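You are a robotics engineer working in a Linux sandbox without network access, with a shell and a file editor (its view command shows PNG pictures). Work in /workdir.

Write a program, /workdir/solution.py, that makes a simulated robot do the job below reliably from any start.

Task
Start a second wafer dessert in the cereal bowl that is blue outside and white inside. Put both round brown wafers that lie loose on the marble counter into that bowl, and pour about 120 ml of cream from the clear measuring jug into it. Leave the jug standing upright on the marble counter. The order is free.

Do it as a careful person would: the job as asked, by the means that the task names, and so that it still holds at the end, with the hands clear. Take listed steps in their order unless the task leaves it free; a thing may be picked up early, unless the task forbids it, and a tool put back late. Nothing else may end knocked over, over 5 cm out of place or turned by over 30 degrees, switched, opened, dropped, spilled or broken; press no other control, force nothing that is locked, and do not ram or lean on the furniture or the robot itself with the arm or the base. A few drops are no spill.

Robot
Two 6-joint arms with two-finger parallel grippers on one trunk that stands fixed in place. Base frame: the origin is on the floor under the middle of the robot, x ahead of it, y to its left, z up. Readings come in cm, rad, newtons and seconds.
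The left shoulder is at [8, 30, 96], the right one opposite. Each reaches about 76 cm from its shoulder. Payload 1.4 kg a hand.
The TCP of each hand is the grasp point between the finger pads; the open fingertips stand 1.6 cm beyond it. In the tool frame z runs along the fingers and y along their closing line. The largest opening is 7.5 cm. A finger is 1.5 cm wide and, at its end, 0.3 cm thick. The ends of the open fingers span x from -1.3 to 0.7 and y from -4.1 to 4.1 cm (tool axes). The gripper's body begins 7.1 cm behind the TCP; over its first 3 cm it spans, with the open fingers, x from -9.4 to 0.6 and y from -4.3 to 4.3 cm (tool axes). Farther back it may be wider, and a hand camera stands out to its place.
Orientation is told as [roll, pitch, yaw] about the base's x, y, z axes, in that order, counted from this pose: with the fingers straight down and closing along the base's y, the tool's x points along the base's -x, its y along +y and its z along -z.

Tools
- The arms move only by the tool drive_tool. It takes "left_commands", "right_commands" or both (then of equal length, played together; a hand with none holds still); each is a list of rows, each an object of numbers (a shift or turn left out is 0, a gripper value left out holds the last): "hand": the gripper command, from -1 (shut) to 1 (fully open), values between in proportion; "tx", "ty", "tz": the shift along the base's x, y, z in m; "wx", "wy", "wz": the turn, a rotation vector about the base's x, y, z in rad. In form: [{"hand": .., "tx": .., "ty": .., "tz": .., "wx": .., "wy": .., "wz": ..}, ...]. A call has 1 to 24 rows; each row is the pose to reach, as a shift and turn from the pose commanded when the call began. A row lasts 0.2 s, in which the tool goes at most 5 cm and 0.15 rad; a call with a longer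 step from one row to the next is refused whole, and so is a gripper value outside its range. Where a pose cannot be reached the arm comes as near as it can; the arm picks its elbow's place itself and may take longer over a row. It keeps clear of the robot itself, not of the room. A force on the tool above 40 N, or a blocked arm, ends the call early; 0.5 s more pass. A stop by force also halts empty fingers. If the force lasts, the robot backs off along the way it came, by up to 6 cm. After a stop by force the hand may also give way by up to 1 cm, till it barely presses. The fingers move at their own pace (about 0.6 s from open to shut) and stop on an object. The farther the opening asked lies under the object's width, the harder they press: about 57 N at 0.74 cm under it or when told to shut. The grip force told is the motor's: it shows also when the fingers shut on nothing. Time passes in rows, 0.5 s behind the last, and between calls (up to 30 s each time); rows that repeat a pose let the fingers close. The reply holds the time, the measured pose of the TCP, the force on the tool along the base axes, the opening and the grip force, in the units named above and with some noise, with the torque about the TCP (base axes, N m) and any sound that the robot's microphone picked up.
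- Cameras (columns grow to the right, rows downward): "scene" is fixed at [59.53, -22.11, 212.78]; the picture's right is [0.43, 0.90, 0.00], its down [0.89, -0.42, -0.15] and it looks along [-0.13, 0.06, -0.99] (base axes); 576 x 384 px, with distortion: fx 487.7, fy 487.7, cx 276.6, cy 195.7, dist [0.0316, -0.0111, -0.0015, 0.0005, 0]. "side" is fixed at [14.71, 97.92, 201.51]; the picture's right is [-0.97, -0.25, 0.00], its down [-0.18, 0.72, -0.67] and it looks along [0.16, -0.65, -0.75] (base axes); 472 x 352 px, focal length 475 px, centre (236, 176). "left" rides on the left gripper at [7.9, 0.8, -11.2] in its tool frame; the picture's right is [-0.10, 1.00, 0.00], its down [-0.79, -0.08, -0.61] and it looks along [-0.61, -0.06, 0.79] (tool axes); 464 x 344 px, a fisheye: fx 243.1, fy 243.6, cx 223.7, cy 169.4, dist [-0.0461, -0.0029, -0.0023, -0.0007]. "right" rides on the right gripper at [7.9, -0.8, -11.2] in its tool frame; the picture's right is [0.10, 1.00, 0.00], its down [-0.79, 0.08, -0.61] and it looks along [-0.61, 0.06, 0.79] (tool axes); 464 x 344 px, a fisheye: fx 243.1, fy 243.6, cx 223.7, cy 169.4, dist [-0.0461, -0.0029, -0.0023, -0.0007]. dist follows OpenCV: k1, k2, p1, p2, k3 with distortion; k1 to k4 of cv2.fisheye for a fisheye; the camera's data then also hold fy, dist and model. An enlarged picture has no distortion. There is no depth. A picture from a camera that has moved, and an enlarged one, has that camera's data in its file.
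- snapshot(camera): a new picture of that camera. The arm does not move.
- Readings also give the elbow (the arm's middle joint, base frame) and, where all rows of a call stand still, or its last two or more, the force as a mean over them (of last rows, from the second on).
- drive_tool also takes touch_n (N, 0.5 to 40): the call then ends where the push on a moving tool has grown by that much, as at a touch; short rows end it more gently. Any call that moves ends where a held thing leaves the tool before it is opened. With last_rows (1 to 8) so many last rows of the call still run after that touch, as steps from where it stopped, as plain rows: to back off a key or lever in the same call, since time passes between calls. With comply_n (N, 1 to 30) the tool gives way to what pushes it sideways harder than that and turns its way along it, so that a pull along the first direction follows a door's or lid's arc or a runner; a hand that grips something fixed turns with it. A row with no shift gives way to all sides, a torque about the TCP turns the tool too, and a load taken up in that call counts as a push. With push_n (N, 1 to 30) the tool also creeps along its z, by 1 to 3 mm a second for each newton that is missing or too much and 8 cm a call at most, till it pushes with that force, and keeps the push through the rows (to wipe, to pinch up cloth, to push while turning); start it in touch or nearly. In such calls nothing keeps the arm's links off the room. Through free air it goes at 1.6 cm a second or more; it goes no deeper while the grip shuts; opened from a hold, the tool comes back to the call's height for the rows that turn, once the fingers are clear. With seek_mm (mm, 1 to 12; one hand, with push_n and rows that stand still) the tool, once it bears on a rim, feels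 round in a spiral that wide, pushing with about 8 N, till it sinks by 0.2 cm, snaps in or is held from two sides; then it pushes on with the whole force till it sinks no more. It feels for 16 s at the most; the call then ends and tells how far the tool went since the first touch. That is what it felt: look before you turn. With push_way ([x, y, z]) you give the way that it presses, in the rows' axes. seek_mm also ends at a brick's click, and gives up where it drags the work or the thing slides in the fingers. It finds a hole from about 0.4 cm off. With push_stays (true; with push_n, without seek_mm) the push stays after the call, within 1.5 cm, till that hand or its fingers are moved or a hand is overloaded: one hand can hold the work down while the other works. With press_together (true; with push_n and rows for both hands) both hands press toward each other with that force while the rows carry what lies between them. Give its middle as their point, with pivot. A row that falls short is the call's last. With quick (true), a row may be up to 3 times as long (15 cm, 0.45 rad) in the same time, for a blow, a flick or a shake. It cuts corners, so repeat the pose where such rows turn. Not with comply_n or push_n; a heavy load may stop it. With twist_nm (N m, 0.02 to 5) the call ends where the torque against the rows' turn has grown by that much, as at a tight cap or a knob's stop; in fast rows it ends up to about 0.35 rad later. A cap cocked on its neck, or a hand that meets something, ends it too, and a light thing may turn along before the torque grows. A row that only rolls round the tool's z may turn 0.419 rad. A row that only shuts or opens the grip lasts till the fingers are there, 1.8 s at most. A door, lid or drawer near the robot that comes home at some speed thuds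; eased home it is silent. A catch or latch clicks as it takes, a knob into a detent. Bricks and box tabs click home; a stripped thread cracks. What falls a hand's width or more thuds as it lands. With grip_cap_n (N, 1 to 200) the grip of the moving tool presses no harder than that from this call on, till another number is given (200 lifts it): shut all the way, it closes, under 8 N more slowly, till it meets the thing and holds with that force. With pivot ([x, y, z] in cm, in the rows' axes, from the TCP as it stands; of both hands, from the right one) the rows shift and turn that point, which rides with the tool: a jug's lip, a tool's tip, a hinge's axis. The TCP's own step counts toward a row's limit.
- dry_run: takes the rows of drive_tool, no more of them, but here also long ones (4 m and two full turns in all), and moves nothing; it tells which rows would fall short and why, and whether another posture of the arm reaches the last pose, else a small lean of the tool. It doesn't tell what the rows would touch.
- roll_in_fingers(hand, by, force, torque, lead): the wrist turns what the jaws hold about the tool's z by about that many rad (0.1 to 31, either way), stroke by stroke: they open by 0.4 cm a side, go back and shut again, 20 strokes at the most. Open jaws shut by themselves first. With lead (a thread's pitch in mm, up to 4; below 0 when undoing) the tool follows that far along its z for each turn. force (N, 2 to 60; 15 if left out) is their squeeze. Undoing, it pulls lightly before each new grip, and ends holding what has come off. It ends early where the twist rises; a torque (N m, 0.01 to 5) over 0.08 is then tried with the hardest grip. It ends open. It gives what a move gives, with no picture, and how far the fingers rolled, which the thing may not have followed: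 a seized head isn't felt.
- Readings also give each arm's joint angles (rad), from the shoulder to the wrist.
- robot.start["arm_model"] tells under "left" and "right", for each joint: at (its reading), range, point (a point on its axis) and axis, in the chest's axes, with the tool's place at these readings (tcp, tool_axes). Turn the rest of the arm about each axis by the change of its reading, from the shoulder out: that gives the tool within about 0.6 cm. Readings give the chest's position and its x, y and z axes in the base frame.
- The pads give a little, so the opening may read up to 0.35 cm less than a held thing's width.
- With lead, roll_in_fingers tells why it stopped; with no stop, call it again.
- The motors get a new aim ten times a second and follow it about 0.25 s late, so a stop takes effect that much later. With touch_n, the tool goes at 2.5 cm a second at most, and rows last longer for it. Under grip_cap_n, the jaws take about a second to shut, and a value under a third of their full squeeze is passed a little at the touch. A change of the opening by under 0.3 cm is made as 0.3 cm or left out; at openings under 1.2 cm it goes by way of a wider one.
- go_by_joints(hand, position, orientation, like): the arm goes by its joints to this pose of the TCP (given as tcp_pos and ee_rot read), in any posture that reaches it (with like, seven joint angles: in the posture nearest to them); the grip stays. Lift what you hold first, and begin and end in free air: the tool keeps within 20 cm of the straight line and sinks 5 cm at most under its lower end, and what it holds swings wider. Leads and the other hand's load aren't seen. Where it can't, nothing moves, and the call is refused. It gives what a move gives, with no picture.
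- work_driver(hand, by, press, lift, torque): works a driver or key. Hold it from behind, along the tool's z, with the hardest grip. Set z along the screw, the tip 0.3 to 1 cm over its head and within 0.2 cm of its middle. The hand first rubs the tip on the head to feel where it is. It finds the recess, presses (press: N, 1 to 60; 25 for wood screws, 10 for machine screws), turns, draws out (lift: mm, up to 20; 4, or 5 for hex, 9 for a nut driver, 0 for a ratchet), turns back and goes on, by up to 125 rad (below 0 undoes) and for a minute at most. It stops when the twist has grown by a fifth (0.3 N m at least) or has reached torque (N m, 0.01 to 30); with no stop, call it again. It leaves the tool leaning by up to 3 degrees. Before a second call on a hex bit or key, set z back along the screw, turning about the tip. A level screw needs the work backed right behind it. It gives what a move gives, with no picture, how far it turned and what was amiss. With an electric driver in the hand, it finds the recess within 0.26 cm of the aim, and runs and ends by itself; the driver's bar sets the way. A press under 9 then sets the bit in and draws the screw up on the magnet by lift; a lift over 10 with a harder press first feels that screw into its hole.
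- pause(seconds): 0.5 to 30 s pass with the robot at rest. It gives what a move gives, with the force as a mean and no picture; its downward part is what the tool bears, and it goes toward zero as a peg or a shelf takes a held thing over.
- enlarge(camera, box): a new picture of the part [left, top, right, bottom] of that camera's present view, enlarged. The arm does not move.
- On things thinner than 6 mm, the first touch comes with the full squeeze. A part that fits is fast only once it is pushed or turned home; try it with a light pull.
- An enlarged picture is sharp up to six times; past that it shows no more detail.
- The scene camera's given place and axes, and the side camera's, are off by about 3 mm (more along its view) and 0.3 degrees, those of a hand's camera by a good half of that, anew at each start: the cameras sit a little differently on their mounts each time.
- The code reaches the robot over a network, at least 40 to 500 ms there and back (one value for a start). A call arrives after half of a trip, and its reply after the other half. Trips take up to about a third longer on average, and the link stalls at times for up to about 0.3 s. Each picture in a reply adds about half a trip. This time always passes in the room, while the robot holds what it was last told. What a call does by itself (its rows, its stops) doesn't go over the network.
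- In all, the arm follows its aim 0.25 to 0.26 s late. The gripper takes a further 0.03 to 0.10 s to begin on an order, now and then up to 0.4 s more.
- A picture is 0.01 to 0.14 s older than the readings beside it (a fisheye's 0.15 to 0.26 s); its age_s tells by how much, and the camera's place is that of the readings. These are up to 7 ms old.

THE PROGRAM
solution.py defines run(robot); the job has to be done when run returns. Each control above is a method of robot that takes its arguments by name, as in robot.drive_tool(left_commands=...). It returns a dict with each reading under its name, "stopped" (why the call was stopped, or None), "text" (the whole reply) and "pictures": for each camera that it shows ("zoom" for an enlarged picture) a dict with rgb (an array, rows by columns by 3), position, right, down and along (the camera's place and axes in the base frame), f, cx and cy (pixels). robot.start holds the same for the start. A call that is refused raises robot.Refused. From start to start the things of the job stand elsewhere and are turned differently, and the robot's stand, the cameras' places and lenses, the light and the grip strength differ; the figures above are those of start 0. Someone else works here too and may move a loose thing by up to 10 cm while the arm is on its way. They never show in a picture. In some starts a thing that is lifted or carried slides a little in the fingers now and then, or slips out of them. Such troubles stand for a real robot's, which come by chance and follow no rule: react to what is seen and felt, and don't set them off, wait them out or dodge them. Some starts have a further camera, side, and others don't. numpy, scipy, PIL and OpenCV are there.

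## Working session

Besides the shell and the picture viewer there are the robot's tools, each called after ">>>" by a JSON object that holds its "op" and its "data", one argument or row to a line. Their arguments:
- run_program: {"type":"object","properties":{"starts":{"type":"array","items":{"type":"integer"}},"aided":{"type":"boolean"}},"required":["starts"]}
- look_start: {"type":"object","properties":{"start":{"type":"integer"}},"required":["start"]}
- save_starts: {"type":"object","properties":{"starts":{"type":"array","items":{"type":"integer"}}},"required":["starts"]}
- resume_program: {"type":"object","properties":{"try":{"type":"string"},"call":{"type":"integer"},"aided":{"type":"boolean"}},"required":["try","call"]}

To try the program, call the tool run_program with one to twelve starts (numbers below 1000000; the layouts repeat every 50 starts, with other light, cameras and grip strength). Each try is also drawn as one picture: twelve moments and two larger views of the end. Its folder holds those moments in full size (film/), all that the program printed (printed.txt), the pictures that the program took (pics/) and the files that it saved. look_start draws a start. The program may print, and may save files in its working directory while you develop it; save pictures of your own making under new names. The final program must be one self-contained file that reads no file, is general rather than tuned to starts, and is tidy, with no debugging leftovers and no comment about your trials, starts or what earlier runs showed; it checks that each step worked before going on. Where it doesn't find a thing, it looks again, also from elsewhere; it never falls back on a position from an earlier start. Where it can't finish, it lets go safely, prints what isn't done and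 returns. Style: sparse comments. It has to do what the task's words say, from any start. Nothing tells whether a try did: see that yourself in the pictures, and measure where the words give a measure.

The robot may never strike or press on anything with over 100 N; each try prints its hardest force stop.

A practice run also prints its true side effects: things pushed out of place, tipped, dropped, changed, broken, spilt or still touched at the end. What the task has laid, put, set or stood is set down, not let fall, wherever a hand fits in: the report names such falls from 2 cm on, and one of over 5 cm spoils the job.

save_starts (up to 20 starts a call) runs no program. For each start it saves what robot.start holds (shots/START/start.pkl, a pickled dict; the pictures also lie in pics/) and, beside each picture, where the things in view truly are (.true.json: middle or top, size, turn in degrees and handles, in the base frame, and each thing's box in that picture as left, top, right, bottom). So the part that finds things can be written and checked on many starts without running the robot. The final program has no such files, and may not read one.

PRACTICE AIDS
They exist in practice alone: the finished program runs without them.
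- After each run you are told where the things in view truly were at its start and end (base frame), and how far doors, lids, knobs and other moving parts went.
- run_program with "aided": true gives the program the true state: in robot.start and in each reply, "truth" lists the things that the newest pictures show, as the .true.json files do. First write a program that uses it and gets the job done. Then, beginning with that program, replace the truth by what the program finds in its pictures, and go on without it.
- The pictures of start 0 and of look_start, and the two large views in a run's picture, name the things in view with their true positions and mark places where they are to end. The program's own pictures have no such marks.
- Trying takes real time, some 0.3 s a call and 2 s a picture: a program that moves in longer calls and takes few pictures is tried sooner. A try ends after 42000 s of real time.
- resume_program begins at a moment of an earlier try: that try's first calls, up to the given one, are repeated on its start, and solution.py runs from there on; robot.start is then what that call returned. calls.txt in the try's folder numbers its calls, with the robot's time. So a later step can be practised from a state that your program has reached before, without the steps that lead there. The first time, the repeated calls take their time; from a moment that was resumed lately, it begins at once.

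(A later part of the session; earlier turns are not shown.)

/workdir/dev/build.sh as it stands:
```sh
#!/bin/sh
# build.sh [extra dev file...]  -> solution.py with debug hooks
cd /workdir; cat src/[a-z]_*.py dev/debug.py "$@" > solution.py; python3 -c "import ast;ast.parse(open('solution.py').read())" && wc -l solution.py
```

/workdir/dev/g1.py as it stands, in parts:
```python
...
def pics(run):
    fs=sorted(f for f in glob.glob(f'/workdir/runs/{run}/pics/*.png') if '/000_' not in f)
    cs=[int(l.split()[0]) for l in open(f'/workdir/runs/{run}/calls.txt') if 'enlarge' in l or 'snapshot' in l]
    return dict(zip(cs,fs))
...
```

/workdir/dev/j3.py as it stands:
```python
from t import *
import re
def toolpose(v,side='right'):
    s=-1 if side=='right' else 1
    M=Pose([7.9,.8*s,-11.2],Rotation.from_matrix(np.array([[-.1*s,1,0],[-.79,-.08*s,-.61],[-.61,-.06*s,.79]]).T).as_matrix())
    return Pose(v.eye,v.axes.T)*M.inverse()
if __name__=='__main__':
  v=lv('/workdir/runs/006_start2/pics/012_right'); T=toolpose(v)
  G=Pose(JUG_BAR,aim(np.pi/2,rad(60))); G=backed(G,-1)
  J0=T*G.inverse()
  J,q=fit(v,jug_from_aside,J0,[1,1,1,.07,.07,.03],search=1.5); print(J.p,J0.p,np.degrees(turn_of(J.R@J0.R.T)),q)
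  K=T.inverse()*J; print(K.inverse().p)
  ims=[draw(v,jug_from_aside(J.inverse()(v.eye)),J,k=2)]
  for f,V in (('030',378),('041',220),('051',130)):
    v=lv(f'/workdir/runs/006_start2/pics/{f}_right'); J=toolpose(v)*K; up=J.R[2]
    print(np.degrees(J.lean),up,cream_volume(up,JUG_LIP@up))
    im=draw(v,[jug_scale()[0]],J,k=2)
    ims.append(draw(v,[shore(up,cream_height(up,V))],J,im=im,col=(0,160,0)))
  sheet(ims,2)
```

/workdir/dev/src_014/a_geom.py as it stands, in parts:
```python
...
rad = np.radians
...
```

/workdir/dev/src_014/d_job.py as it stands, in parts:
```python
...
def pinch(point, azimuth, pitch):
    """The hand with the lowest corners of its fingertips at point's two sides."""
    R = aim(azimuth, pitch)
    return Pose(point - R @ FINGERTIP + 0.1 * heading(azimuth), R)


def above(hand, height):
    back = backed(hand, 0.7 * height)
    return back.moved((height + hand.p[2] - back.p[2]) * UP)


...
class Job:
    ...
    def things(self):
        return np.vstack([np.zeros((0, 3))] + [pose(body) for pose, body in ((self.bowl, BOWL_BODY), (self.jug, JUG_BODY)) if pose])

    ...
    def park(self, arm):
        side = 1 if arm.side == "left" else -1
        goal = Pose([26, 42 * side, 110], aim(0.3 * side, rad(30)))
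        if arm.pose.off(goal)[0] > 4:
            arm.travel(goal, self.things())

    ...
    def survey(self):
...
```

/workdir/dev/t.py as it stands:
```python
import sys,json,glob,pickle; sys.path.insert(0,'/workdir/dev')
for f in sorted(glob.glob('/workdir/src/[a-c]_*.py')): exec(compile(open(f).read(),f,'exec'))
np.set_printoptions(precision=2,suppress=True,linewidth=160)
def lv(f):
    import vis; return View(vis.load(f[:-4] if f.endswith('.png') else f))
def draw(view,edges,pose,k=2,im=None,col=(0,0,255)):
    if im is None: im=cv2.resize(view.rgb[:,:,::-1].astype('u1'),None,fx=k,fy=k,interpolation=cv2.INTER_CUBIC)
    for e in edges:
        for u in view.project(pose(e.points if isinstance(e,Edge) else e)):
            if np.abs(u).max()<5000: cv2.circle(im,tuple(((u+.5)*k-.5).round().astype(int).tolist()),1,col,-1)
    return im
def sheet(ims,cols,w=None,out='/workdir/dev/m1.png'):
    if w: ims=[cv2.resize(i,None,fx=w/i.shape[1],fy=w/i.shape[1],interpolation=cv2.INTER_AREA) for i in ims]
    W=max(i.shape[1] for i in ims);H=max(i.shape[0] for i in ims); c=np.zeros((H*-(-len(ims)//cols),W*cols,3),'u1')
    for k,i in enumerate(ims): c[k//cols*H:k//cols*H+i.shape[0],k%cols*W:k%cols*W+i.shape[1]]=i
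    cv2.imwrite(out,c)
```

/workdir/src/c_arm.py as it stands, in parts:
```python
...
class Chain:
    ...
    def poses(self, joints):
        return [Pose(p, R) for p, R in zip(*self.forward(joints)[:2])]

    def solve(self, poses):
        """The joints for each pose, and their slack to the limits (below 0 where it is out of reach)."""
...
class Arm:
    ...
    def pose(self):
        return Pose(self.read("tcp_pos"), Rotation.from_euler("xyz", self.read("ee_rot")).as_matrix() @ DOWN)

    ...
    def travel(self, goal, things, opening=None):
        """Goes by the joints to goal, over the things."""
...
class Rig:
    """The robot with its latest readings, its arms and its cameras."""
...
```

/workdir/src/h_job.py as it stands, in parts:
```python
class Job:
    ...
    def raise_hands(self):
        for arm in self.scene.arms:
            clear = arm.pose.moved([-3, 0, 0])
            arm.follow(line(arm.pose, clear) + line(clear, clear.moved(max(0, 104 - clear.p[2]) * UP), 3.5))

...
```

>>> {"op": "run_program", "data": {
  "starts": [0,1,2,4],
  "aided": true
}}

```text
start 0: the program ran to its end; ended at 246 s after 205 calls; force stops 0; side effects: none; picture: runs/014_start0/film.png
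truly, at the start (base frame, cm): vanilla wafer middle [53.3, 18.3, 90.4], turned 111.0 degrees; cereal bowl middle [58.0, 2.9, 93.4], turned 103.0 degrees; vanilla wafer middle [45.1, -2.1, 90.4], turned -155.0 degrees; measuring jug middle [47.5, -22.9, 97.2], turned 6.0 degrees; counter front top [51.0, -5.0, 90.0], turned -90.0 degrees; right dish cupboard door middle [42.4, -31.9, 51.1], turned to 0.0 degrees (shut 0.0, open 108.0); top utensil unit drawer middle [62.3, 53.0, 78.0], slid to 0.0 (shut 0.0, open 47.5); kitchen scale tare button middle [59.8, 59.9, 91.9], slid to -0.0 (shut 0.0, open 0.2)
truly, at the end (base frame, cm): vanilla wafer middle [55.0, 4.9, 92.6], turned -5.0 degrees; cereal bowl middle [58.0, 2.9, 93.4], turned 103.0 degrees; vanilla wafer middle [61.6, 4.0, 92.8], turned -138.0 degrees; measuring jug middle [48.0, -22.6, 97.2], turned -22.0 degrees; counter front top [51.0, -5.0, 90.0], turned -90.0 degrees; kitchen scale tare button middle [59.8, 59.9, 91.9], slid to -0.0 (shut 0.0, open 0.2)
truly, parts that move: right dish cupboard door turns from 0 (shut) to 108 (open) degrees: 0 at the start, 0 to 0 on the way, 0 at the end; top utensil unit drawer slides from 0 (shut) to 475 (open) mm: 0 at the start, 0 to 0 on the way, 0 at the end; kitchen scale tare button slides from 0 (shut) to 2 (open) mm: -0 at the start, -0 to -0 on the way, -0 at the end; left dish cupboard door turns from 0 (shut) to 108 (open) degrees: 0 at the start, 0 to 0 on the way, 0 at the end; stand mixer beater turns from 0 (shut) to 180 (open) degrees: 0 at the start, 0 to 0 on the way, 0 at the end
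g jug [58.30 -10.70 101.30] yaw -86.00 tilt 40
#184 t213 go [-0.39 -0.1  -0.69] [-1.18  1.93  0.62] 0.95 [[ 0.12 -0.17  3.41] [ 0.06 -0.09 -0.01]]
#185 t215       TRUE measuring jug [58.20 -11.90 100.90] yaw -88.00 tilt 25
#185 t215 go [-0.45 -0.2  -0.64] [-0.35  1.34 -0.36] 0.95 [[0.58 0.03 4.06] [ 0.07 -0.11 -0.01]]
#186 t217       TRUE measuring jug [58.20 -13.70 100.30] yaw -88.00 tilt 11
#186 t217 go [-0.3  -0.23 -0.39] [0.07 0.58 0.01] 0.95 [[0.88 0.26 4.45] [ 0.07 -0.12 -0.01]]
#187 t219       TRUE measuring jug [58.30 -14.50 99.50] yaw -88.00 tilt 0
#187 t219 go [-0.22 -0.09 -0.09] [ 0.05  0.04 -0.23] 0.95 [[1.1  0.35 4.54] [ 0.06 -0.12 -0.01]]
#188 t219 grip [ 9.54 -0.98  8.15] [0.37 0.31 0.02] [0.75 0.75 0.75 1.   1.  ]
#189 t221       TRUE measuring jug [57.40 -16.10 100.10] yaw -79.00 tilt 2
#189 t221 go [-0.    0.04  0.07] [ 1.16 -0.17 -1.12] 0.95 [[1.11 0.31 4.48] [ 0.04 -0.12  0.01]]
#190 t224       TRUE measuring jug [55.90 -18.10 101.30] yaw -65.00 tilt 4
#190 t224 go [0.08 0.   1.18] [ 0.77 -2.6  -0.28] 0.95 [[1.03 0.31 3.3 ] [ 0.03 -0.07  0.02]]
#191 t226       TRUE measuring jug [54.30 -20.00 100.90] yaw -52.00 tilt 3
#191 t226 go [ 0.5  -0.16  0.58] [ 0.07 -1.51 -0.35] 0.95 [[0.53 0.47 2.72] [ 0.03 -0.05  0.02]]
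#192 t228       TRUE measuring jug [51.90 -21.30 100.80] yaw -38.00 tilt 3
#192 t228 go [ 0.36 -0.06  0.44] [-0.9  -1.51 -0.01] 0.95 [[0.17 0.53 2.29] [ 0.04 -0.02  0.03]]
#193 t230       TRUE measuring jug [49.30 -22.40 100.90] yaw -25.00 tilt 3
#193 t230 go [ 0.41 -0.01  0.28] [-0.65 -1.09  0.22] 0.95 [[-0.24  0.54  2.01] [ 0.05 -0.    0.02]]
#194 t232       TRUE measuring jug [48.30 -22.60 100.80] yaw -21.00 tilt 3
#194 t232 go [ 0.12 -0.03  0.06] [-0.44 -0.37  0.39] 0.95 [[-0.36  0.57  1.95] [0.06 0.   0.02]]
#195 t232 grip [ 9.46 -0.9   8.18] [-0.35 -0.1   0.23] [0.75 0.5  0.64 0.9  1.  ]
#196 t233       TRUE measuring jug [48.20 -22.60 98.70] yaw -21.00 tilt 4
#196 t233 go [ 0.11 -0.06 -0.17] [ 0.08 -0.01  0.24] 0.95 [[-0.47  0.63  2.12] [0.06 0.   0.01]]
#197 t235       TRUE measuring jug [48.20 -22.70 97.30] yaw -21.00 tilt 0
#197 t235 down [0.09 0.08 0.02] [ 1.05 -0.14  0.56]
#200 t239 sight jug_from_aside [ 46.82 -22.77  89.27] [-0.19 -0.74 -0.41] [-2.51 -0.03 -0.37] [1.   1.   1.   1.   0.81 0.9 ]
#200 t239 U1 [191.09 0.28] POURED 108.17
#203 t243 locate scene fit_bowl [58.85  3.1  90.  ] 12.10 1.00
#204 t243 locate scene fit_jug [ 47.31 -21.94  90.  ] -21.84 0.94
#204 t243 survey [] 2.01
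#205 t243 FINAL [2.90 0.63]

start 1: the program ran to its end; ended at 588 s after 424 calls; force stops 1, the hardest at 43 N; side effects: none; picture: runs/014_start1/film.png
truly, at the start (base frame, cm): vanilla wafer middle [49.2, 8.6, 90.4], turned 92.0 degrees; cereal bowl middle [58.5, -6.4, 93.4], turned -94.0 degrees; vanilla wafer middle [46.8, -11.4, 90.4], turned -87.0 degrees; measuring jug middle [47.2, -23.2, 97.2], turned -8.0 degrees; counter front top [51.0, -10.0, 90.0], turned -90.0 degrees; top utensil unit drawer middle [62.3, 48.0, 78.0], slid to 0.0 (shut 0.0, open 47.5); kitchen scale tare button middle [59.8, 54.9, 91.9], slid to -0.0 (shut 0.0, open 0.2); right dish cupboard door middle [42.4, -36.9, 51.1], turned to 0.0 degrees (shut 0.0, open 108.0); second utensil unit drawer middle [62.3, 48.0, 63.6], slid to 0.0 (shut 0.0, open 47.5)
truly, at the end (base frame, cm): vanilla wafer middle [62.3, -1.0, 92.8], turned 95.0 degrees; cereal bowl middle [60.7, -0.5, 93.4], turned -94.0 degrees; vanilla wafer middle [44.3, -10.3, 90.4], turned -68.0 degrees; measuring jug middle [47.4, -17.9, 97.2], turned -14.0 degrees; counter front top [51.0, -10.0, 90.0], turned -90.0 degrees; kitchen scale tare button middle [59.8, 54.9, 91.9], slid to -0.0 (shut 0.0, open 0.2)
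truly, parts that move: top utensil unit drawer slides from 0 (shut) to 475 (open) mm: 0 at the start, 0 to 0 on the way, 0 at the end; kitchen scale tare button slides from 0 (shut) to 2 (open) mm: -0 at the start, -0 to -0 on the way, -0 at the end; right dish cupboard door turns from 0 (shut) to 108 (open) degrees: 0 at the start, 0 to 0 on the way, 0 at the end; second utensil unit drawer slides from 0 (shut) to 475 (open) mm: 0 at the start, 0 to 0 on the way, 0 at the end; left dish cupboard door turns from 0 (shut) to 108 (open) degrees: 0 at the start, 0 to 0 on the way, 0 at the end
.18]]
#404 t555       TRUE measuring jug [60.00 -17.40 100.30] yaw -99.00 tilt 8
#404 t555 go [-0.53 -0.09 -0.4 ] [-0.33 -1.72 -2.78] 0.96 [[-11.04  -6.24 -15.03] [ 0.14  0.02 -0.13]]
#405 t556       TRUE measuring jug [60.10 -18.00 100.30] yaw -98.00 tilt 2
#405 t556 go [-0.16 -0.05  0.04] [ 0.87 -1.23 -1.54] 0.96 [[-10.88  -6.19 -15.07] [ 0.13  0.04 -0.1 ]]
#406 t556 grip [ 9.44 -0.95  7.34] [0.21 0.36 0.23] [0.75 0.75 0.75 1.   1.  ]
#407 t559       TRUE measuring jug [59.40 -18.60 100.40] yaw -89.00 tilt 3
#407 t559 go [ 0.18 -0.07 -0.18] [ 2.84 -0.81 -1.1 ] 0.96 [[-11.06  -6.12 -14.89] [ 0.08  0.06 -0.08]]
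#408 t562       TRUE measuring jug [57.30 -19.00 101.20] yaw -74.00 tilt 4
#408 t562 go [-0.05  0.01  0.39] [ 3.91 -1.    0.05] 0.96 [[-11.01  -6.13 -15.28] [ 0.01  0.08 -0.08]]
#409 t564       TRUE measuring jug [55.90 -19.30 102.20] yaw -60.00 tilt 2
#409 t564 go [ 0.52 -0.04  1.49] [ 2.84 -1.85  0.35] 0.96 [[-11.54  -6.09 -16.78] [-0.04  0.11 -0.09]]
#410 t566       TRUE measuring jug [53.90 -19.30 101.30] yaw -48.00 tilt 2
#410 t566 go [ 0.4  -0.14  0.67] [ 2.12 -0.25 -0.27] 0.96 [[-11.93  -5.95 -17.45] [-0.07  0.12 -0.08]]
#411 t569       TRUE measuring jug [51.70 -19.00 101.10] yaw -33.00 tilt 2
#411 t569 go [ 0.52 -0.16  0.43] [1.93 0.5  0.23] 0.96 [[-12.45  -5.79 -17.88] [-0.11  0.11 -0.08]]
#412 t571       TRUE measuring jug [49.20 -18.70 101.00] yaw -20.00 tilt 2
#412 t571 go [ 0.33 -0.34  0.31] [0.77 0.9  0.07] 0.96 [[-12.79  -5.45 -18.19] [-0.12  0.09 -0.08]]
#413 t572       TRUE measuring jug [48.00 -17.90 100.50] yaw -13.00 tilt 2
#413 t572 go [ 0.28 -0.02 -0.1 ] [0.3  0.75 0.31] 0.96 [[-13.07  -5.43 -18.09] [-0.13  0.08 -0.08]]
#414 t572 grip [ 9.42 -0.94  7.33] [0.13 0.34 0.07] [0.75 0.75 0.75 0.9  1.  ]
#415 t574       TRUE measuring jug [47.80 -17.90 97.80] yaw -13.00 tilt 2
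#415 t574 go [ 0.17 -0.08 -0.88] [0.21 1.34 0.5 ] 0.96 [[-13.24  -5.35 -17.21] [-0.13  0.06 -0.09]]
#416 t576       TRUE measuring jug [47.70 -17.80 97.30] yaw -13.00 tilt 1
#416 t576 down [0.05 0.12 0.24] [ 0.65 -0.35  0.52]
#418 t580       TRUE measuring jug [47.40 -17.90 97.20] yaw -14.00 tilt 0
#419 t580 sight jug_from_aside [ 47.03 -18.24  88.79] [-0.32 -0.51 -0.24] [-0.94  0.39 -1.05] [1.   0.8  1.   0.9  0.69 0.85]
#419 t580 U1 [297.66 0.27] POURED 108.40
#422 t585 locate scene fit_bowl [60.5  -0.67 90.  ] -10.31 1.00
#423 t585 locate scene fit_jug [ 45.68 -17.73  90.  ] -14.31 0.99
#423 t585 survey [[ 44.  -10.5  90. ]] 1.01
#424 t585 FINAL [2.82 0.59]

start 2: the program ran to its end; ended at 195 s after 179 calls; force stops 0; side effects: none; picture: runs/014_start2/film.png
truly, at the start (base frame, cm): vanilla wafer middle [42.3, 25.7, 90.4], turned 142.0 degrees; cereal bowl middle [49.1, 1.6, 93.4], turned -176.0 degrees; vanilla wafer middle [37.6, -6.0, 90.4], turned 167.0 degrees; measuring jug middle [47.9, -22.5, 97.2], turned -95.0 degrees; counter front top [46.0, -5.0, 90.0], turned -90.0 degrees; kitchen scale tare button middle [54.8, 59.9, 91.9], slid to -0.0 (shut 0.0, open 0.2); top utensil unit drawer middle [57.3, 53.0, 78.0], slid to 0.0 (shut 0.0, open 47.5); stemless glass middle [72.0, 44.0, 96.0], turned -92.0 degrees
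truly, at the end (base frame, cm): vanilla wafer middle [48.0, 2.7, 92.7], turned 147.0 degrees; cereal bowl middle [49.1, 1.6, 93.4], turned -176.0 degrees; vanilla wafer middle [50.7, 1.3, 92.7], turned 144.0 degrees; measuring jug middle [48.4, -23.0, 97.2], turned -86.0 degrees; counter front top [46.0, -5.0, 90.0], turned -90.0 degrees; kitchen scale tare button middle [54.8, 59.9, 91.9], slid to -0.0 (shut 0.0, open 0.2)
truly, parts that move: kitchen scale tare button slides from 0 (shut) to 2 (open) mm: -0 at the start, -0 to -0 on the way, -0 at the end; top utensil unit drawer slides from 0 (shut) to 475 (open) mm: 0 at the start, 0 to 0 on the way, 0 at the end; second utensil unit drawer slides from 0 (shut) to 475 (open) mm: 0 at the start, 0 to 0 on the way, 0 at the end; left dish cupboard door turns from 0 (shut) to 108 (open) degrees: 0 at the start, 0 to 0 on the way, 0 at the end; stand mixer beater turns from 0 (shut) to 180 (open) degrees: 0 at the start, 0 to 0 on the way, 0 at the end
4 0.29 0.60 [48.94  1.53 90.  ]
#151 t163 grip [ 9.38 -0.76  8.16] [0.06 0.01 0.24] [0.75 0.75 0.75 1.   0.91]
#151 t163 J 51.89 50.79 2.44 269.24 0.20
#153 t165 B 2.62 0.29 0.57 [48.95  1.56 90.  ]
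#154 t165 grip [ 9.45 -0.81  8.05] [0.42 0.71 0.04] [0.75 0.75 0.75 1.   1.  ]
#154 t165 J 52.27 52.32 1.29 269.03 0.18
#156 t167 B 2.64 0.28 0.61 [48.94  1.53 90.  ]
#157 t167 grip [ 9.44 -0.86  8.13] [-0.34 -0.39 -0.3 ] [0.72 0.75 0.75 1.   0.97]
#157 t167 J 51.98 51.57 0.87 267.75 0.18
#159 t169 B 2.64 0.28 0.61 [48.94  1.53 90.  ]
#160 t169 grip [ 9.38 -0.81  8.18] [-0.08 -0.37  0.3 ] [0.75 0.75 0.75 1.   0.88]
#160 t169 J 51.49 51.32 1.12 266.46 0.20
#162 t173       TRUE measuring jug [50.90 -12.90 102.20] yaw -86.00 tilt 38
#162 t173 go [-0.34 -0.26 -0.43] [-0.09 -0.83 -2.68] 0.96 [[-1.73 -1.66 -6.2 ] [ 0.13  0.07 -0.09]]
#163 t175       TRUE measuring jug [50.80 -14.20 101.60] yaw -85.00 tilt 24
#163 t175 go [-0.52 -0.39 -0.57] [ 0.07  0.37 -2.67] 0.96 [[-1.21 -1.27 -5.63] [ 0.13  0.06 -0.05]]
#164 t177       TRUE measuring jug [51.30 -15.90 100.80] yaw -86.00 tilt 11
#164 t177 go [-0.28 -0.2  -0.4 ] [ 0.19  0.17 -2.93] 0.96 [[-0.93 -1.07 -5.23] [0.13 0.06 0.  ]]
#165 t178       TRUE measuring jug [51.50 -16.80 100.50] yaw -86.00 tilt 1
#165 t178 go [-0.18  0.    0.19] [ 0.61  0.   -2.43] 0.96 [[-0.75 -1.07 -5.42] [0.12 0.05 0.05]]
#166 t178 grip [ 9.32 -0.8   8.2 ] [0.34 0.02 0.  ] [0.75 0.75 0.75 0.9  0.97]
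#167 t181       TRUE measuring jug [50.30 -20.40 100.50] yaw -88.00 tilt 0
#167 t181 go [0.23 0.05 0.11] [ 1.   -0.38 -0.22] 0.96 [[-0.98 -1.13 -5.53] [0.1  0.06 0.05]]
#168 t182       TRUE measuring jug [48.80 -22.80 100.60] yaw -88.00 tilt 0
#168 t182 go [0.09 0.1  0.34] [ 0.3  -0.7   0.22] 0.96 [[-1.08 -1.23 -5.87] [0.09 0.07 0.05]]
#169 t182 grip [ 9.35 -0.55  8.2 ] [0.18 0.08 1.78] [0.75 0.75 0.75 0.93 0.97]
#170 t183       TRUE measuring jug [48.30 -22.80 99.00] yaw -87.00 tilt 0
#170 t183 go [-0.43  0.03  0.63] [ 0.49 -0.43 -0.32] 0.96 [[-0.65 -1.25 -6.49] [0.08 0.08 0.05]]
#171 t186       TRUE measuring jug [48.30 -23.00 97.30] yaw -86.00 tilt 0
#171 t186 down [-0.34 -0.13  0.22] [-1.43  0.48  0.21]
#174 t190 sight jug_from_aside [ 48.1  -21.65  89.34] [-0.49 -0.07 -0.13] [-0.56  2.3   2.01] [1.   1.   1.   0.97 0.81 0.95]
#174 t190 U1 [282.62 0.29] POURED 94.19
#177 t193 locate scene fit_bowl [48.96  1.53 90.  ] -6.19 1.00
#178 t193 locate scene fit_jug [ 48.1  -21.64  90.  ] -86.72 0.96
#178 t193 survey [] 2.03
#179 t193 FINAL [2.64 0.60]

start 4: the program ran to its end; ended at 354 s after 247 calls; force stops 0; side effects: none; picture: runs/014_start4/film.png
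truly, at the start (base frame, cm): vanilla wafer middle [57.2, 23.7, 90.4], turned 112.0 degrees; cereal bowl middle [66.7, 10.6, 93.4], turned 171.0 degrees; vanilla wafer middle [54.4, 3.5, 90.4], turned -171.0 degrees; measuring jug middle [56.4, -17.6, 97.2], turned 159.0 degrees; counter front top [61.0, 5.0, 90.0], turned -90.0 degrees; right dish cupboard door middle [52.4, -21.9, 51.1], turned to 0.0 degrees (shut 0.0, open 108.0); left dish cupboard door middle [52.4, 17.9, 51.1], turned to 0.0 degrees (shut 0.0, open 108.0)
truly, at the end (base frame, cm): vanilla wafer middle [67.6, 10.9, 91.4], turned 119.0 degrees; cereal bowl middle [66.7, 10.6, 93.4], turned 171.0 degrees; vanilla wafer middle [68.8, 9.8, 91.7], turned -145.0 degrees; measuring jug middle [53.8, -16.5, 97.2], turned -153.0 degrees; counter front top [61.0, 5.0, 90.0], turned -90.0 degrees
truly, parts that move: right dish cupboard door turns from 0 (shut) to 108 (open) degrees: 0 at the start, 0 to 0 on the way, 0 at the end; left dish cupboard door turns from 0 (shut) to 108 (open) degrees: 0 at the start, 0 to 0 on the way, 0 at the end; top utensil unit drawer slides from 0 (shut) to 475 (open) mm: 0 at the start, 0 to 0 on the way, 0 at the end
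 1.44 0.10 0.61 [66.55 10.27 90.  ]
#221 t311 grip [ 9.49 -1.7   8.53] [-0.01 -0.03  0.04] [0.85 0.75 0.82 0.93 1.  ]
#221 t311 J 43.23 42.23 1.45 313.19 0.06
#223 t314 B 1.44 0.10 0.61 [66.55 10.27 90.  ]
#224 t314 grip [ 9.49 -1.71  8.54] [-0.   -0.02 -0.  ] [0.85 0.75 0.82 0.97 1.  ]
#224 t314 J 43.21 42.98 0.20 313.99 0.05
#226 t316 B 1.44 0.10 0.64 [66.55 10.28 90.  ]
#227 t316 grip [ 9.51 -1.68  8.53] [-0.04 -0.04 -0.01] [0.85 0.75 0.82 0.97 1.  ]
#227 t316 J 43.23 43.40 0.05 313.86 0.06
#229 t320       TRUE measuring jug [59.10 -2.80 104.20] yaw -120.00 tilt 27
#229 t320 go [-0.58  0.18  1.04] [-0.49 -0.96 -0.38] 0.89 [[ 0.74 -0.48  6.15] [-0.05 -0.13 -0.01]]
#230 t322       TRUE measuring jug [58.40 -4.70 103.20] yaw -121.00 tilt 14
#230 t322 go [-0.4   0.06  0.97] [-0.79 -1.22 -0.88] 0.89 [[ 1.13 -0.54  5.18] [-0.04 -0.11  0.  ]]
#231 t325       TRUE measuring jug [57.90 -5.90 100.80] yaw -120.00 tilt 1
#231 t325 go [-0.17  0.03  0.04] [-0.49 -0.06 -0.66] 0.89 [[ 1.3  -0.57  5.14] [-0.03 -0.11  0.01]]
#232 t325 grip [ 9.44 -1.73  8.54] [ 0.14  0.02 -0.07] [0.85 0.75 0.82 0.93 1.  ]
#233 t327       TRUE measuring jug [56.90 -8.70 99.40] yaw -129.00 tilt 2
#233 t327 go [ 0.37 -0.02 -1.32] [1.48 0.53 0.77] 0.89 [[ 0.94 -0.55  6.46] [-0.06 -0.12  0.  ]]
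#234 t330       TRUE measuring jug [54.90 -12.20 99.60] yaw -142.00 tilt 3
#234 t330 go [-0.2   0.35 -0.96] [1.21 1.26 0.54] 0.90 [[ 1.13 -0.9   7.42] [-0.08 -0.14 -0.01]]
#235 t332       TRUE measuring jug [53.80 -16.50 101.80] yaw -155.00 tilt 1
#235 t332 go [-0.18  0.18  1.1 ] [-0.14 -0.07  0.04] 0.90 [[ 1.31 -1.08  6.32] [-0.08 -0.14 -0.01]]
#236 t332 grip [ 9.42 -1.7   8.52] [0.09 0.32 0.27] [0.85 0.75 0.82 1.   0.88]
#237 t334       TRUE measuring jug [53.90 -16.50 98.80] yaw -155.00 tilt 1
#237 t334 go [-0.13  0.09  0.22] [ 0.16  0.46 -0.14] 0.90 [[ 1.44 -1.17  6.11] [-0.08 -0.15 -0.01]]
#238 t338       TRUE measuring jug [53.80 -16.50 97.20] yaw -153.00 tilt 0
#238 t338 down [-0.14  0.15 -0.11] [0.32 0.18 0.23]
#239 t340       TRUE vanilla wafer [67.60 10.80 91.40] yaw 119.00 tilt 6
#241 t343 sight jug_from_aside [ 55.33 -15.47  89.97] [0.06 0.19 0.  ] [ 0.62 -0.36  0.62] [1.   1.   1.   1.   0.69 0.8 ]
#241 t343 U1 [353.17 0.23] POURED -1.25
#243 t351       TRUE vanilla wafer [68.80 9.80 91.70] yaw -145.00 tilt 22
#245 t351 locate scene fit_bowl [66.56 10.28 90.  ] 0.40 1.00
#246 t351 locate scene fit_jug [ 54.86 -16.09  90.  ] -153.87 1.00
#246 t351 survey [] 1.49
#247 t351 FINAL [1.40 0.36]
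```

```bash
cd /workdir
grep -v "TRUE cereal" runs/014_start1/printed.txt | cut -c1-170 | head -130
```

```text
#1 t2       TRUE vanilla wafer [49.20 8.60 90.40] yaw 92.00 tilt 0
#1 t2       TRUE vanilla wafer [46.80 -11.40 90.40] yaw -87.00 tilt 0
#1 t2       TRUE measuring jug [47.20 -23.20 97.20] yaw -8.00 tilt 0
#6 t8 locate scene fit_bowl [58.3  -6.56 90.  ] -4.04 1.00
#7 t8 locate scene fit_jug [ 45.51 -23.19  90.  ] -8.33 0.99
#7 t8 survey [[ 46.5 -11.5  90. ] [49.   8.5 90. ]] 0.00
#7 t8 plan [[5.11 left -40.00 45.00] [6.31 right 0.00 20.00]]
#11 t20 sight wafer_outline [ 47.01 -11.54  90.11] [ 0.51 -0.04  0.11] [-3.28  0.74 -0.  ] [1. 1.]
#13 t22 sight wafer_outline [ 46.94 -11.47  90.15] [-0.06  0.07  0.03] [-0.41  0.14  0.  ] [1. 1.]
#18 t27 sight wafer_outline [ 46.87 -11.29  90.14] [-0.07  0.18  0.  ] [-0.01 -0.33  0.  ] [1. 1.]
#18 t27 miss -0.25 0.17
#19 t32       TRUE vanilla wafer [45.60 -11.20 90.40] yaw -64.00 tilt 0
#19 t32 shut 0.00 0.1
#20 t33       TRUE vanilla wafer [44.50 -11.20 90.40] yaw -70.00 tilt 0
Trying again, as the wafer isn't held.
#26 t40 locate scene fit_bowl [60.5  -0.69 90.  ] -16.27 1.00
#28 t40 locate side fit_jug [77.69 -4.7  90.  ] 154.97 0.32
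#29 t40 locate side fit_jug [ 33.84 -29.59  90.  ] 130.70 0.36
#30 t40 locate side fit_jug [ 73.35 -18.62  90.  ] 38.06 0.35
#33 t47 locate left fit_jug [ 66.82 -46.43  90.  ] -52.36 0.24
#34 t47 locate left fit_jug [ 69.58 -46.99  90.  ] -58.92 0.39
#35 t47 locate left fit_jug [ 66.86 -46.41  90.  ] -54.78 0.23
#39 t53 locate right fit_jug [ 61.5 -14.6  90. ] -110.29 0.33
#40 t58 survey [[49.   8.5 90. ] [ 44.5 -11.5  90. ]] 0.00
Trying again, as the upright jug isn't found.
#42 t58 locate scene fit_bowl [60.5  -0.68 90.  ] 12.53 1.00
#43 t58 locate scene fit_jug [ 45.51 -23.19  90.  ] -8.41 0.99
#43 t58 survey [[ 44.5 -11.5  90. ] [49.   8.5 90. ]] 0.00
#43 t58 plan [[7.76 left -40.00 20.00] [6.83 right 30.00 35.00]]
#45 t66 sight wafer_outline [49.29  7.46 90.6 ] [ 0.29 -1.04  0.6 ] [-1.37 -4.4  -0.  ] [1. 1.]
#49 t70 sight wafer_outline [49.    7.5  90.69] [-0.29  0.04  0.09] [-1.28 -0.99 -0.  ] [1. 1.]
#52 t74 sight wafer_outline [48.68  7.76 90.82] [-0.32  0.26 -0.  ] [ 0.82  1.44 -0.  ] [1. 1.]
#52 t74 miss -0.42 0.17
#57 t79 sight wafer_outline [48.89  7.85 90.68] [ 0.21  0.09 -0.  ] [-0.03 -0.33  0.  ] [1. 1.]
#57 t79 miss 0.10 0.23
#58 t82 shut 2.69 4.5
#59 t84       TRUE vanilla wafer [48.20 9.10 91.40] yaw 91.00 tilt 2
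#60 t87       TRUE vanilla wafer [60.60 1.10 98.70] yaw 97.00 tilt 26
#61 t87 sight bowl_from_aside [60.38 -1.96 91.62] [-0.12 -1.28  1.62] [-3.79 -2.39  0.  ] [0.93 1.   1.  ]
#62 t88       TRUE vanilla wafer [60.50 0.30 97.50] yaw 98.00 tilt 29
#63 t90       TRUE vanilla wafer [60.20 0.00 98.10] yaw 98.00 tilt 29
#63 t90       TRUE vanilla wafer [44.50 -11.20 90.40] yaw -70.00 tilt 0
#64 t90       TRUE vanilla wafer [60.20 0.00 99.10] yaw 97.00 tilt 30
#65 t90 sight bowl_from_aside [60.18 -2.01 91.73] [-0.2  -0.05  0.11] [-0.12  0.14 -0.  ] [0.93 0.9  0.91]
#66 t93       TRUE vanilla wafer [62.60 -1.50 95.80] yaw 97.00 tilt 31
#67 t94       TRUE vanilla wafer [63.00 -2.00 94.00] yaw 97.00 tilt 30
#68 t96       TRUE vanilla wafer [62.90 -2.10 91.90] yaw 98.00 tilt 29
#68 t96       TRUE vanilla wafer [44.50 -11.20 90.40] yaw -70.00 tilt 0
#69 t96       TRUE vanilla wafer [62.90 -2.10 91.60] yaw 99.00 tilt 17
#69 t96 low [ 0.02 -0.15 -0.66] 2.69 [ 2.17 -1.25  1.65] 53.93
#70 t98       TRUE vanilla wafer [62.70 -2.00 91.50] yaw 99.00 tilt 14
#75 t106 locate scene fit_bowl [60.5  -0.69 90.  ] -11.17 0.90
#76 t106 locate scene fit_jug [ 45.51 -23.19  90.  ] -8.33 1.00
#76 t106 survey [[ 44.5 -11.5  90. ]] 1.09
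#76 t106 plan [[5.32 left -80.00 40.00] [6.30 right 10.00 20.00]]
#79 t121       TRUE measuring jug [44.20 -21.80 97.70] yaw -43.00 tilt 4
#80 t122       TRUE measuring jug [44.70 -20.80 98.00] yaw -38.00 tilt 8
#82 t123 sight wafer_outline [ 44.63 -10.92  89.91] [ 0.13  0.58 -0.09] [-3.32  0.26  0.  ] [1. 1.]
#83 t125       TRUE measuring jug [45.70 -17.10 99.00] yaw -41.00 tilt 33
#86 t128 sight wafer_outline [ 44.62 -11.38  89.16] [-0.01 -0.46 -0.75] [-1.63  1.1  -0.  ] [1. 1.]
#87 t129 STOPPED stopped in row 3 (right hand): the force on the tool passed its limit at 43 N (the readings are from after the stop); the commanded pose is now the measu
#87 t129       TRUE measuring jug [45.40 -17.50 99.00] yaw -42.00 tilt 31
#89 t132       TRUE measuring jug [46.00 -19.20 97.20] yaw -28.00 tilt 0
Trying again, as the right hand was stopped.
#93 t138 locate scene fit_bowl [60.5  -0.69 90.  ] -1.21 1.00
#94 t138 locate scene fit_jug [ 44.43 -18.57  90.  ] -29.74 1.00
#94 t138 survey [[ 44.5 -11.5  90. ]] 1.09
#94 t138 plan [[3.10 left -90.00 48.00]]
#97 t149 sight wafer_outline [ 43.98 -12.54  91.27] [-0.52 -1.04  1.27] [-5.31 -2.3   0.  ] [1. 1.]
#100 t152 sight wafer_outline [ 43.66 -12.36  91.4 ] [-0.31  0.17  0.13] [-1.73  0.91 -0.  ] [1. 1.]
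#105 t157 sight wafer_outline [ 43.87 -10.44  91.46] [ 0.21  1.92 -0.  ] [ 0.53 -1.37  0.  ] [0.73 0.48]
#105 t157 miss -2.14 0.13
#110 t162 sight wafer_outline [44.39 -7.71 92.02] [ 0.52  2.74 -0.  ] [ 1.06 -1.73  0.  ] [0.6  0.32]
#110 t162 miss -2.83 0.22
#115 t168 sight wafer_outline [44.92 -5.53 92.45] [ 0.53  2.17 -0.  ] [ 0.86 -1.23  0.  ] [0.57 0.3 ]
#115 t168 miss -2.26 0.31
#116 t173 shut 0.00 0.0
Trying again, as the wafer isn't held.
#122 t183 locate scene fit_bowl [60.5  -0.69 90.  ] 9.57 1.00
#123 t183 locate scene fit_jug [ 44.43 -18.57  90.  ] -29.69 1.00
#123 t183 survey [[ 44.5 -11.5  90. ]] 1.09
#123 t183 plan [[3.10 left -90.00 48.00]]
#126 t193 sight wafer_outline [ 43.9  -12.65  91.26] [-0.6  -1.15  1.26] [-5.67 -2.31  0.  ] [1. 1.]
#130 t197 sight wafer_outline [ 43.68 -12.32  91.39] [-0.22  0.33  0.13] [-1.42  0.87 -0.  ] [1. 1.]
#135 t202 sight wafer_outline [ 43.78 -10.85  91.37] [ 0.1   1.47 -0.  ] [ 0.33 -1.02  0.  ] [0.8  0.46]
#135 t202 miss -1.60 0.19
#140 t207 sight wafer_outline [44.29 -8.71 91.8 ] [ 0.5   2.14 -0.  ] [ 0.81 -1.49  0.  ] [0.67 0.42]
#140 t207 miss -2.27 0.11
#145 t212 sight wafer_outline [44.84 -5.74 92.37] [ 0.55  2.97 -0.  ] [ 1.   -1.56  0.  ] [0.57 0.28]
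#145 t212 miss -3.11 0.36
#146 t217 shut 0.00 4.4
Trying again, as the wafer isn't held.
#152 t227 locate scene fit_bowl [60.5  -0.69 90.  ] -5.79 1.00
#153 t227 locate scene fit_jug [ 44.43 -18.57  90.  ] -29.71 1.00
#153 t227 survey [[ 44.5 -11.5  90. ]] 1.09
#153 t227 plan [[3.10 left -90.00 48.00]]
#156 t237 sight wafer_outline [ 43.95 -12.52  91.25] [-0.55 -1.02  1.25] [-5.57 -2.18  0.  ] [1. 1.]
#160 t241 sight wafer_outline [ 43.69 -12.31  91.37] [-0.26  0.21  0.12] [-1.5   0.88 -0.  ] [1. 1.]
#165 t246 sight wafer_outline [ 43.81 -10.69  91.45] [ 0.12  1.62 -0.  ] [ 0.38 -1.1   0.  ] [0.77 0.46]
#165 t246 miss -1.84 -0.07
#170 t252 sight wafer_outline [44.55 -7.2  92.07] [ 0.74  3.49 -0.  ] [ 1.11 -1.74  0.  ] [0.57 0.28]
#170 t252 miss -3.53 0.39
#175 t257 sight wafer_outline [45.43 -2.98 92.96] [ 0.88  4.22 -0.  ] [ 0.39 -1.08  0.  ] [0.47 0.16]
Trying again, as the wafer isn't where it was seen.
#180 t265 locate scene fit_bowl [60.5  -0.69 90.  ] 2.67 1.00
#181 t265 locate scene fit_jug [ 44.43 -18.57  90.  ] -29.73 1.00
#181 t265 survey [[ 44.5 -11.5  90. ]] 1.09
#181 t265 plan [[3.10 left -90.00 48.00]]
#184 t276 sight wafer_outline [ 43.95 -12.51  91.25] [-0.55 -1.01  1.25] [-5.56 -2.27  0.  ] [1. 1.]
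#188 t280 sight wafer_outline [ 43.71 -12.3   91.37] [-0.24  0.21  0.12] [-1.4   0.92 -0.  ] [1. 1.]
#193 t285 sight wafer_outline [ 43.83 -10.62  91.42] [ 0.12  1.68 -0.  ] [ 0.42 -1.25  0.  ] [0.77 0.46]
#193 t285 miss -1.78 0.18
#198 t290 sight wafer_outline [44.36 -7.79 91.88] [ 0.54  2.83 -0.  ] [ 0.93 -1.77  0.  ] [0.63 0.34]
#198 t290 miss -2.94 0.22
#203 t296 sight wafer_outline [44.68 -7.24 92.1 ] [ 0.32  0.55 -0.  ] [ 0.52 -0.55  0.  ] [0.63 0.4 ]
#203 t296 miss -0.41 0.17
#204 t300 shut 0.02 0.1
Trying again, as the wafer isn't held.
#210 t310 locate scene fit_bowl [60.5  -0.69 90.  ] 9.87 1.00
#211 t310 locate scene fit_jug [ 44.43 -18.57  90.  ] -29.71 1.00
#211 t310 survey [[ 44.5 -11.5  90. ]] 1.09
#211 t310 plan [[3.10 left -90.00 48.00]]
#214 t321 sight wafer_outline [ 43.91 -12.63  91.28] [-0.59 -1.13  1.28] [-5.51 -2.29  0.  ] [1. 1.]
#218 t325 sight wafer_outline [ 43.71 -12.32  91.39] [-0.2   0.31  0.1 ] [-1.56  0.88 -0.  ] [1. 1.]
#223 t330 sight wafer_outline [ 43.86 -10.79  91.4 ] [ 0.14  1.52 -0.  ] [ 0.36 -1.09  0.  ] [0.8  0.46]
#223 t330 miss -1.53 0.22
#228 t335 sight wafer_outline [ 44.11 -10.11  91.6 ] [ 0.25  0.68 -0.  ] [ 0.27 -0.62  0.  ] [0.77 0.46]
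#228 t335 miss -0.67 0.04
#233 t340 sight wafer_outline [44.5  -7.64 91.93] [ 0.4   2.47 -0.  ] [ 0.8  -1.49  0.  ] [0.63 0.34]
#233 t340 miss -2.60 0.22
```

View /workdir/runs/014_start1/film.png

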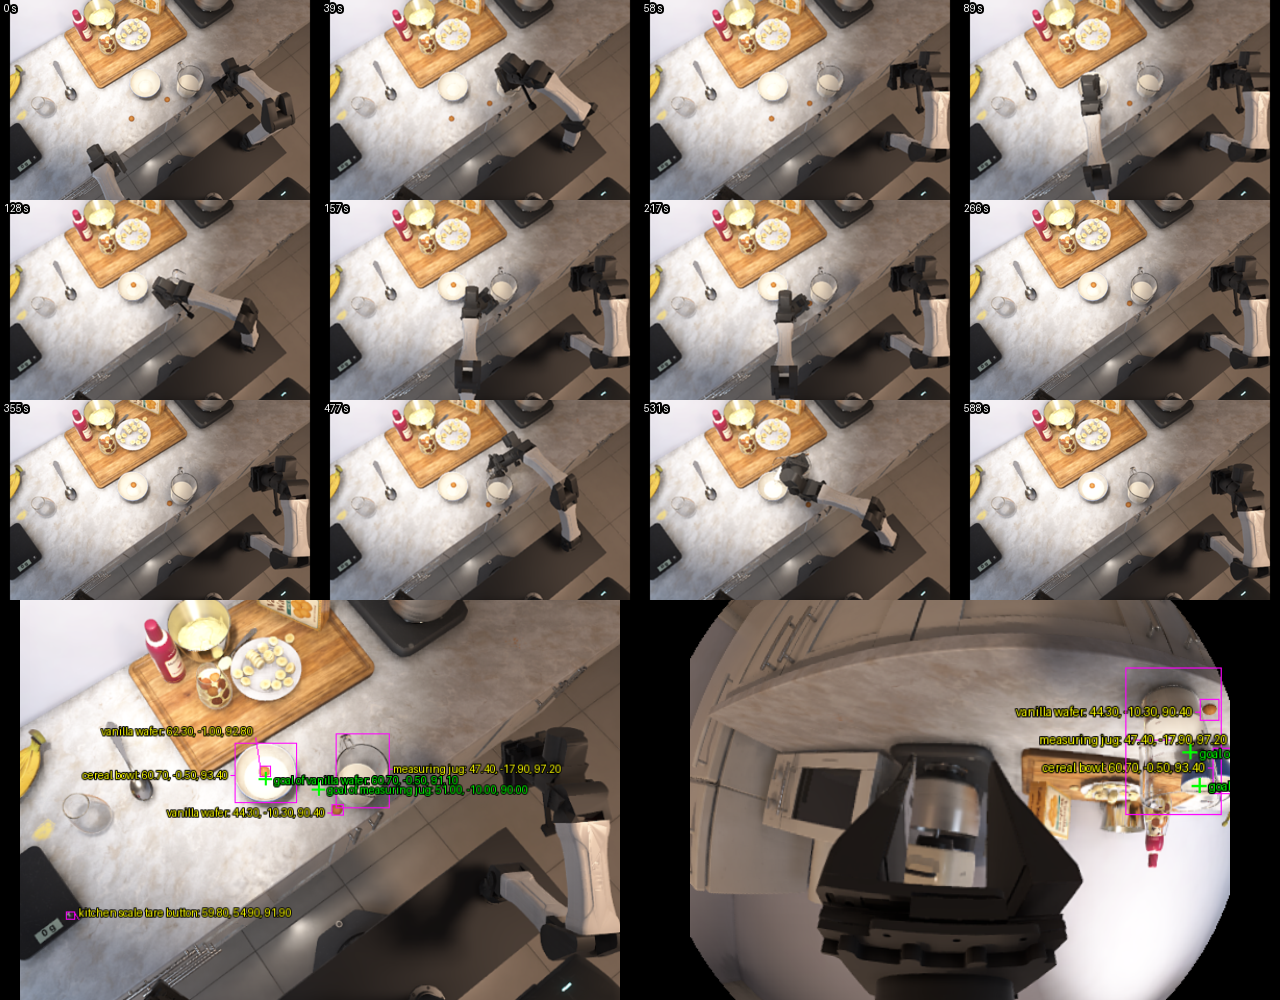

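```bash
cd /workdir; ls runs/014_start1/film; cd dev; python3 -c "
from g1 import pics
P=pics('014_start1'); print({k:v.split('/')[-1] for k,v in P.items() if k<120})"; sed -n 76,90p ../runs/014_start1/calls.txt | cut -c1-200
```

```text
00_0s.png
01_39s.png
02_58s.png
03_89s.png
04_128s.png
05_157s.png
06_217s.png
07_266s.png
08_355s.png
09_477s.png
10_531s.png
11_588s.png
{5: '006_scene.png', 6: '007_zoom.png', 7: '008_zoom.png', 11: '013_zoom.png', 13: '015_zoom.png', 18: '021_zoom.png', 25: '030_scene.png', 26: '031_zoom.png', 27: '032_side.png', 28: '033_zoom.png', 29: '034_zoom.png', 30: '035_zoom.png', 32: '038_left.png', 33: '039_zoom.png', 34: '040_zoom.png', 35: '041_zoom.png', 38: '045_right.png', 39: '046_zoom.png', 41: '049_scene.png', 42: '050_zoom.png', 43: '051_zoom.png', 45: '054_zoom.png', 49: '058_zoom.png', 52: '062_zoom.png', 57: '068_zoom.png', 61: '073_zoom.png', 65: '078_zoom.png', 74: '089_scene.png', 75: '090_zoom.png', 76: '091_zoom.png', 82: '099_zoom.png', 86: '104_zoom.png', 92: '111_scene.png', 93: '112_zoom.png', 94: '113_zoom.png', 97: '117_zoom.png', 100: '120_zoom.png', 105: '126_zoom.png', 110: '131_zoom.png', 115: '137_zoom.png'}
76 108.3 s enlarge
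77 114.2 s drive_tool
78 115.1 s drive_tool
79 120.6 s drive_tool
80 121.7 s drive_tool
81 122.8 s drive_tool
82 123.0 s enlarge
83 125.2 s drive_tool
84 126.5 s drive_tool
85 127.8 s drive_tool
86 128.0 s enlarge
87 129.4 s drive_tool
88 130.7 s drive_tool
89 132.0 s drive_tool
90 137.6 s drive_tool
```

```bash
cd /workdir; cat > dev/debug.py <<'EOF'


# ---- dev only ----
import re as _re
np.set_printoptions(precision=2, suppress=True, linewidth=200)
_rig = []
_log = open("log.txt", "w")
def _fmt(a):
    if isinstance(a, (float, np.floating)): return f"{a:.2f}"
    if isinstance(a, (list, tuple)): return "[" + " ".join(_fmt(x) for x in a) + "]"
    return str(a)
_print = print
def note(*a):
    r = _rig[0]
    _print(f"#{r.n} t{r.state['clock']:.0f}", *map(_fmt, a), file=_log, flush=True)
def print(*a):
    _print(*a); note("PRINT", *a)
_init, _call = Rig.__init__, Rig.call
def _i(self, robot):
    _rig[:] = [self]; self.n = 0; self.last = {}; _init(self, robot)
def _c(self, name, **k):
    r = _call(self, name, **k); self.n += 1
    if name == "drive_tool":
        odd = [l for l in r["text"].splitlines() if not _re.match(r"\s*(clock|left_|right_|chest|truth|\[)", l)]
        rows = len(k.get("left_commands") or k.get("right_commands"))
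        if r["stopped"] or len(odd) > 1 or (odd and len(odd[0]) > 40): note("TEXT", rows, "stopped" if r["stopped"] else "", " | ".join(odd)[:400])
    seen = {}
    for t in r.get("truth", []):
        if t["name"] in ("vanilla wafer", "cereal bowl", "measuring jug") and (t["name"] != "vanilla wafer" or t["centre"][0] < 76):
            seen.setdefault(t["name"], []).append(t)
    for n, ts in seen.items():
        for t in ts:
            key = np.r_[t["centre"], t.get("tilt", 0) / 5, (t.get("yaw", 0) / 10 if "jug" in n else 0)]
            old = self.last.setdefault(n, [])
            if not any(np.abs(key - o).max() < 0.25 for o in old[-6:]):
                old.append(key); note("      TRUE", n.split()[1], t["centre"], "yaw", t.get("yaw"), "tilt", t.get("tilt"))
    return r
Rig.__init__, Rig.call = _i, _c
EOF
cat > dev/x1.py <<'EOF'
def run(robot):
    job = Job(robot); job.raise_hands(); sc = job.scene
    for arm in sc.arms: sc.park(arm)
    sc.survey(True)
    arm = sc.arms[1]
    hand = pinch(np.array([44.5, -11.5, 90]), rad(10), rad(20))
    f = arm.command
    def cmd(poses, opening=None, **o):
        ok = f(poses, opening, **o); note("cmd", len(poses), poses[-1].p, arm.pose.p, arm.joints, arm.lead); return ok
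    arm.command = cmd
    note("limits", arm.chain.limits.T)
    note("sweep", *[arm.chain.solve([p])[0][0] for p in (arm.pose, above(hand, 6))])
    arm.travel(above(hand, 6), sc.things(), 4.8)
    note(sc.rig.state["text"])
    sc.park(arm)
EOF
sh dev/build.sh dev/x1.py
```

```text
1370 solution.py
```

>>> {"op": "run_program", "data": {
  "starts": [1],
  "aided": true
}}

```text
start 1: the program ran to its end; ended at 24 s after 11 calls; force stops 0; side effects: none; picture: runs/015_start1/film.png
truly, at the start (base frame, cm): vanilla wafer middle [49.2, 8.6, 90.4], turned 92.0 degrees; cereal bowl middle [58.5, -6.4, 93.4], turned -94.0 degrees; vanilla wafer middle [46.8, -11.4, 90.4], turned -87.0 degrees; measuring jug middle [47.2, -23.2, 97.2], turned -8.0 degrees; counter front top [51.0, -10.0, 90.0], turned -90.0 degrees; top utensil unit drawer middle [62.3, 48.0, 78.0], slid to 0.0 (shut 0.0, open 47.5); kitchen scale tare button middle [59.8, 54.9, 91.9], slid to -0.0 (shut 0.0, open 0.2); right dish cupboard door middle [42.4, -36.9, 51.1], turned to 0.0 degrees (shut 0.0, open 108.0); second utensil unit drawer middle [62.3, 48.0, 63.6], slid to 0.0 (shut 0.0, open 47.5)
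truly, at the end (base frame, cm): vanilla wafer middle [49.2, 8.6, 90.4], turned 92.0 degrees; cereal bowl middle [58.5, -6.4, 93.4], turned -94.0 degrees; vanilla wafer middle [46.8, -11.4, 90.4], turned -87.0 degrees; measuring jug middle [47.2, -23.2, 97.2], turned -8.0 degrees; counter front top [51.0, -10.0, 90.0], turned -90.0 degrees; kitchen scale tare button middle [59.8, 54.9, 91.9], slid to -0.0 (shut 0.0, open 0.2)
truly, parts that move: top utensil unit drawer slides from 0 (shut) to 475 (open) mm: 0 at the start, 0 to 0 on the way, 0 at the end; kitchen scale tare button slides from 0 (shut) to 2 (open) mm: -0 at the start, -0 to -0 on the way, -0 at the end; right dish cupboard door turns from 0 (shut) to 108 (open) degrees: 0 at the start, 0 to 0 on the way, 0 at the end; second utensil unit drawer slides from 0 (shut) to 475 (open) mm: 0 at the start, 0 to 0 on the way, 0 at the end
```

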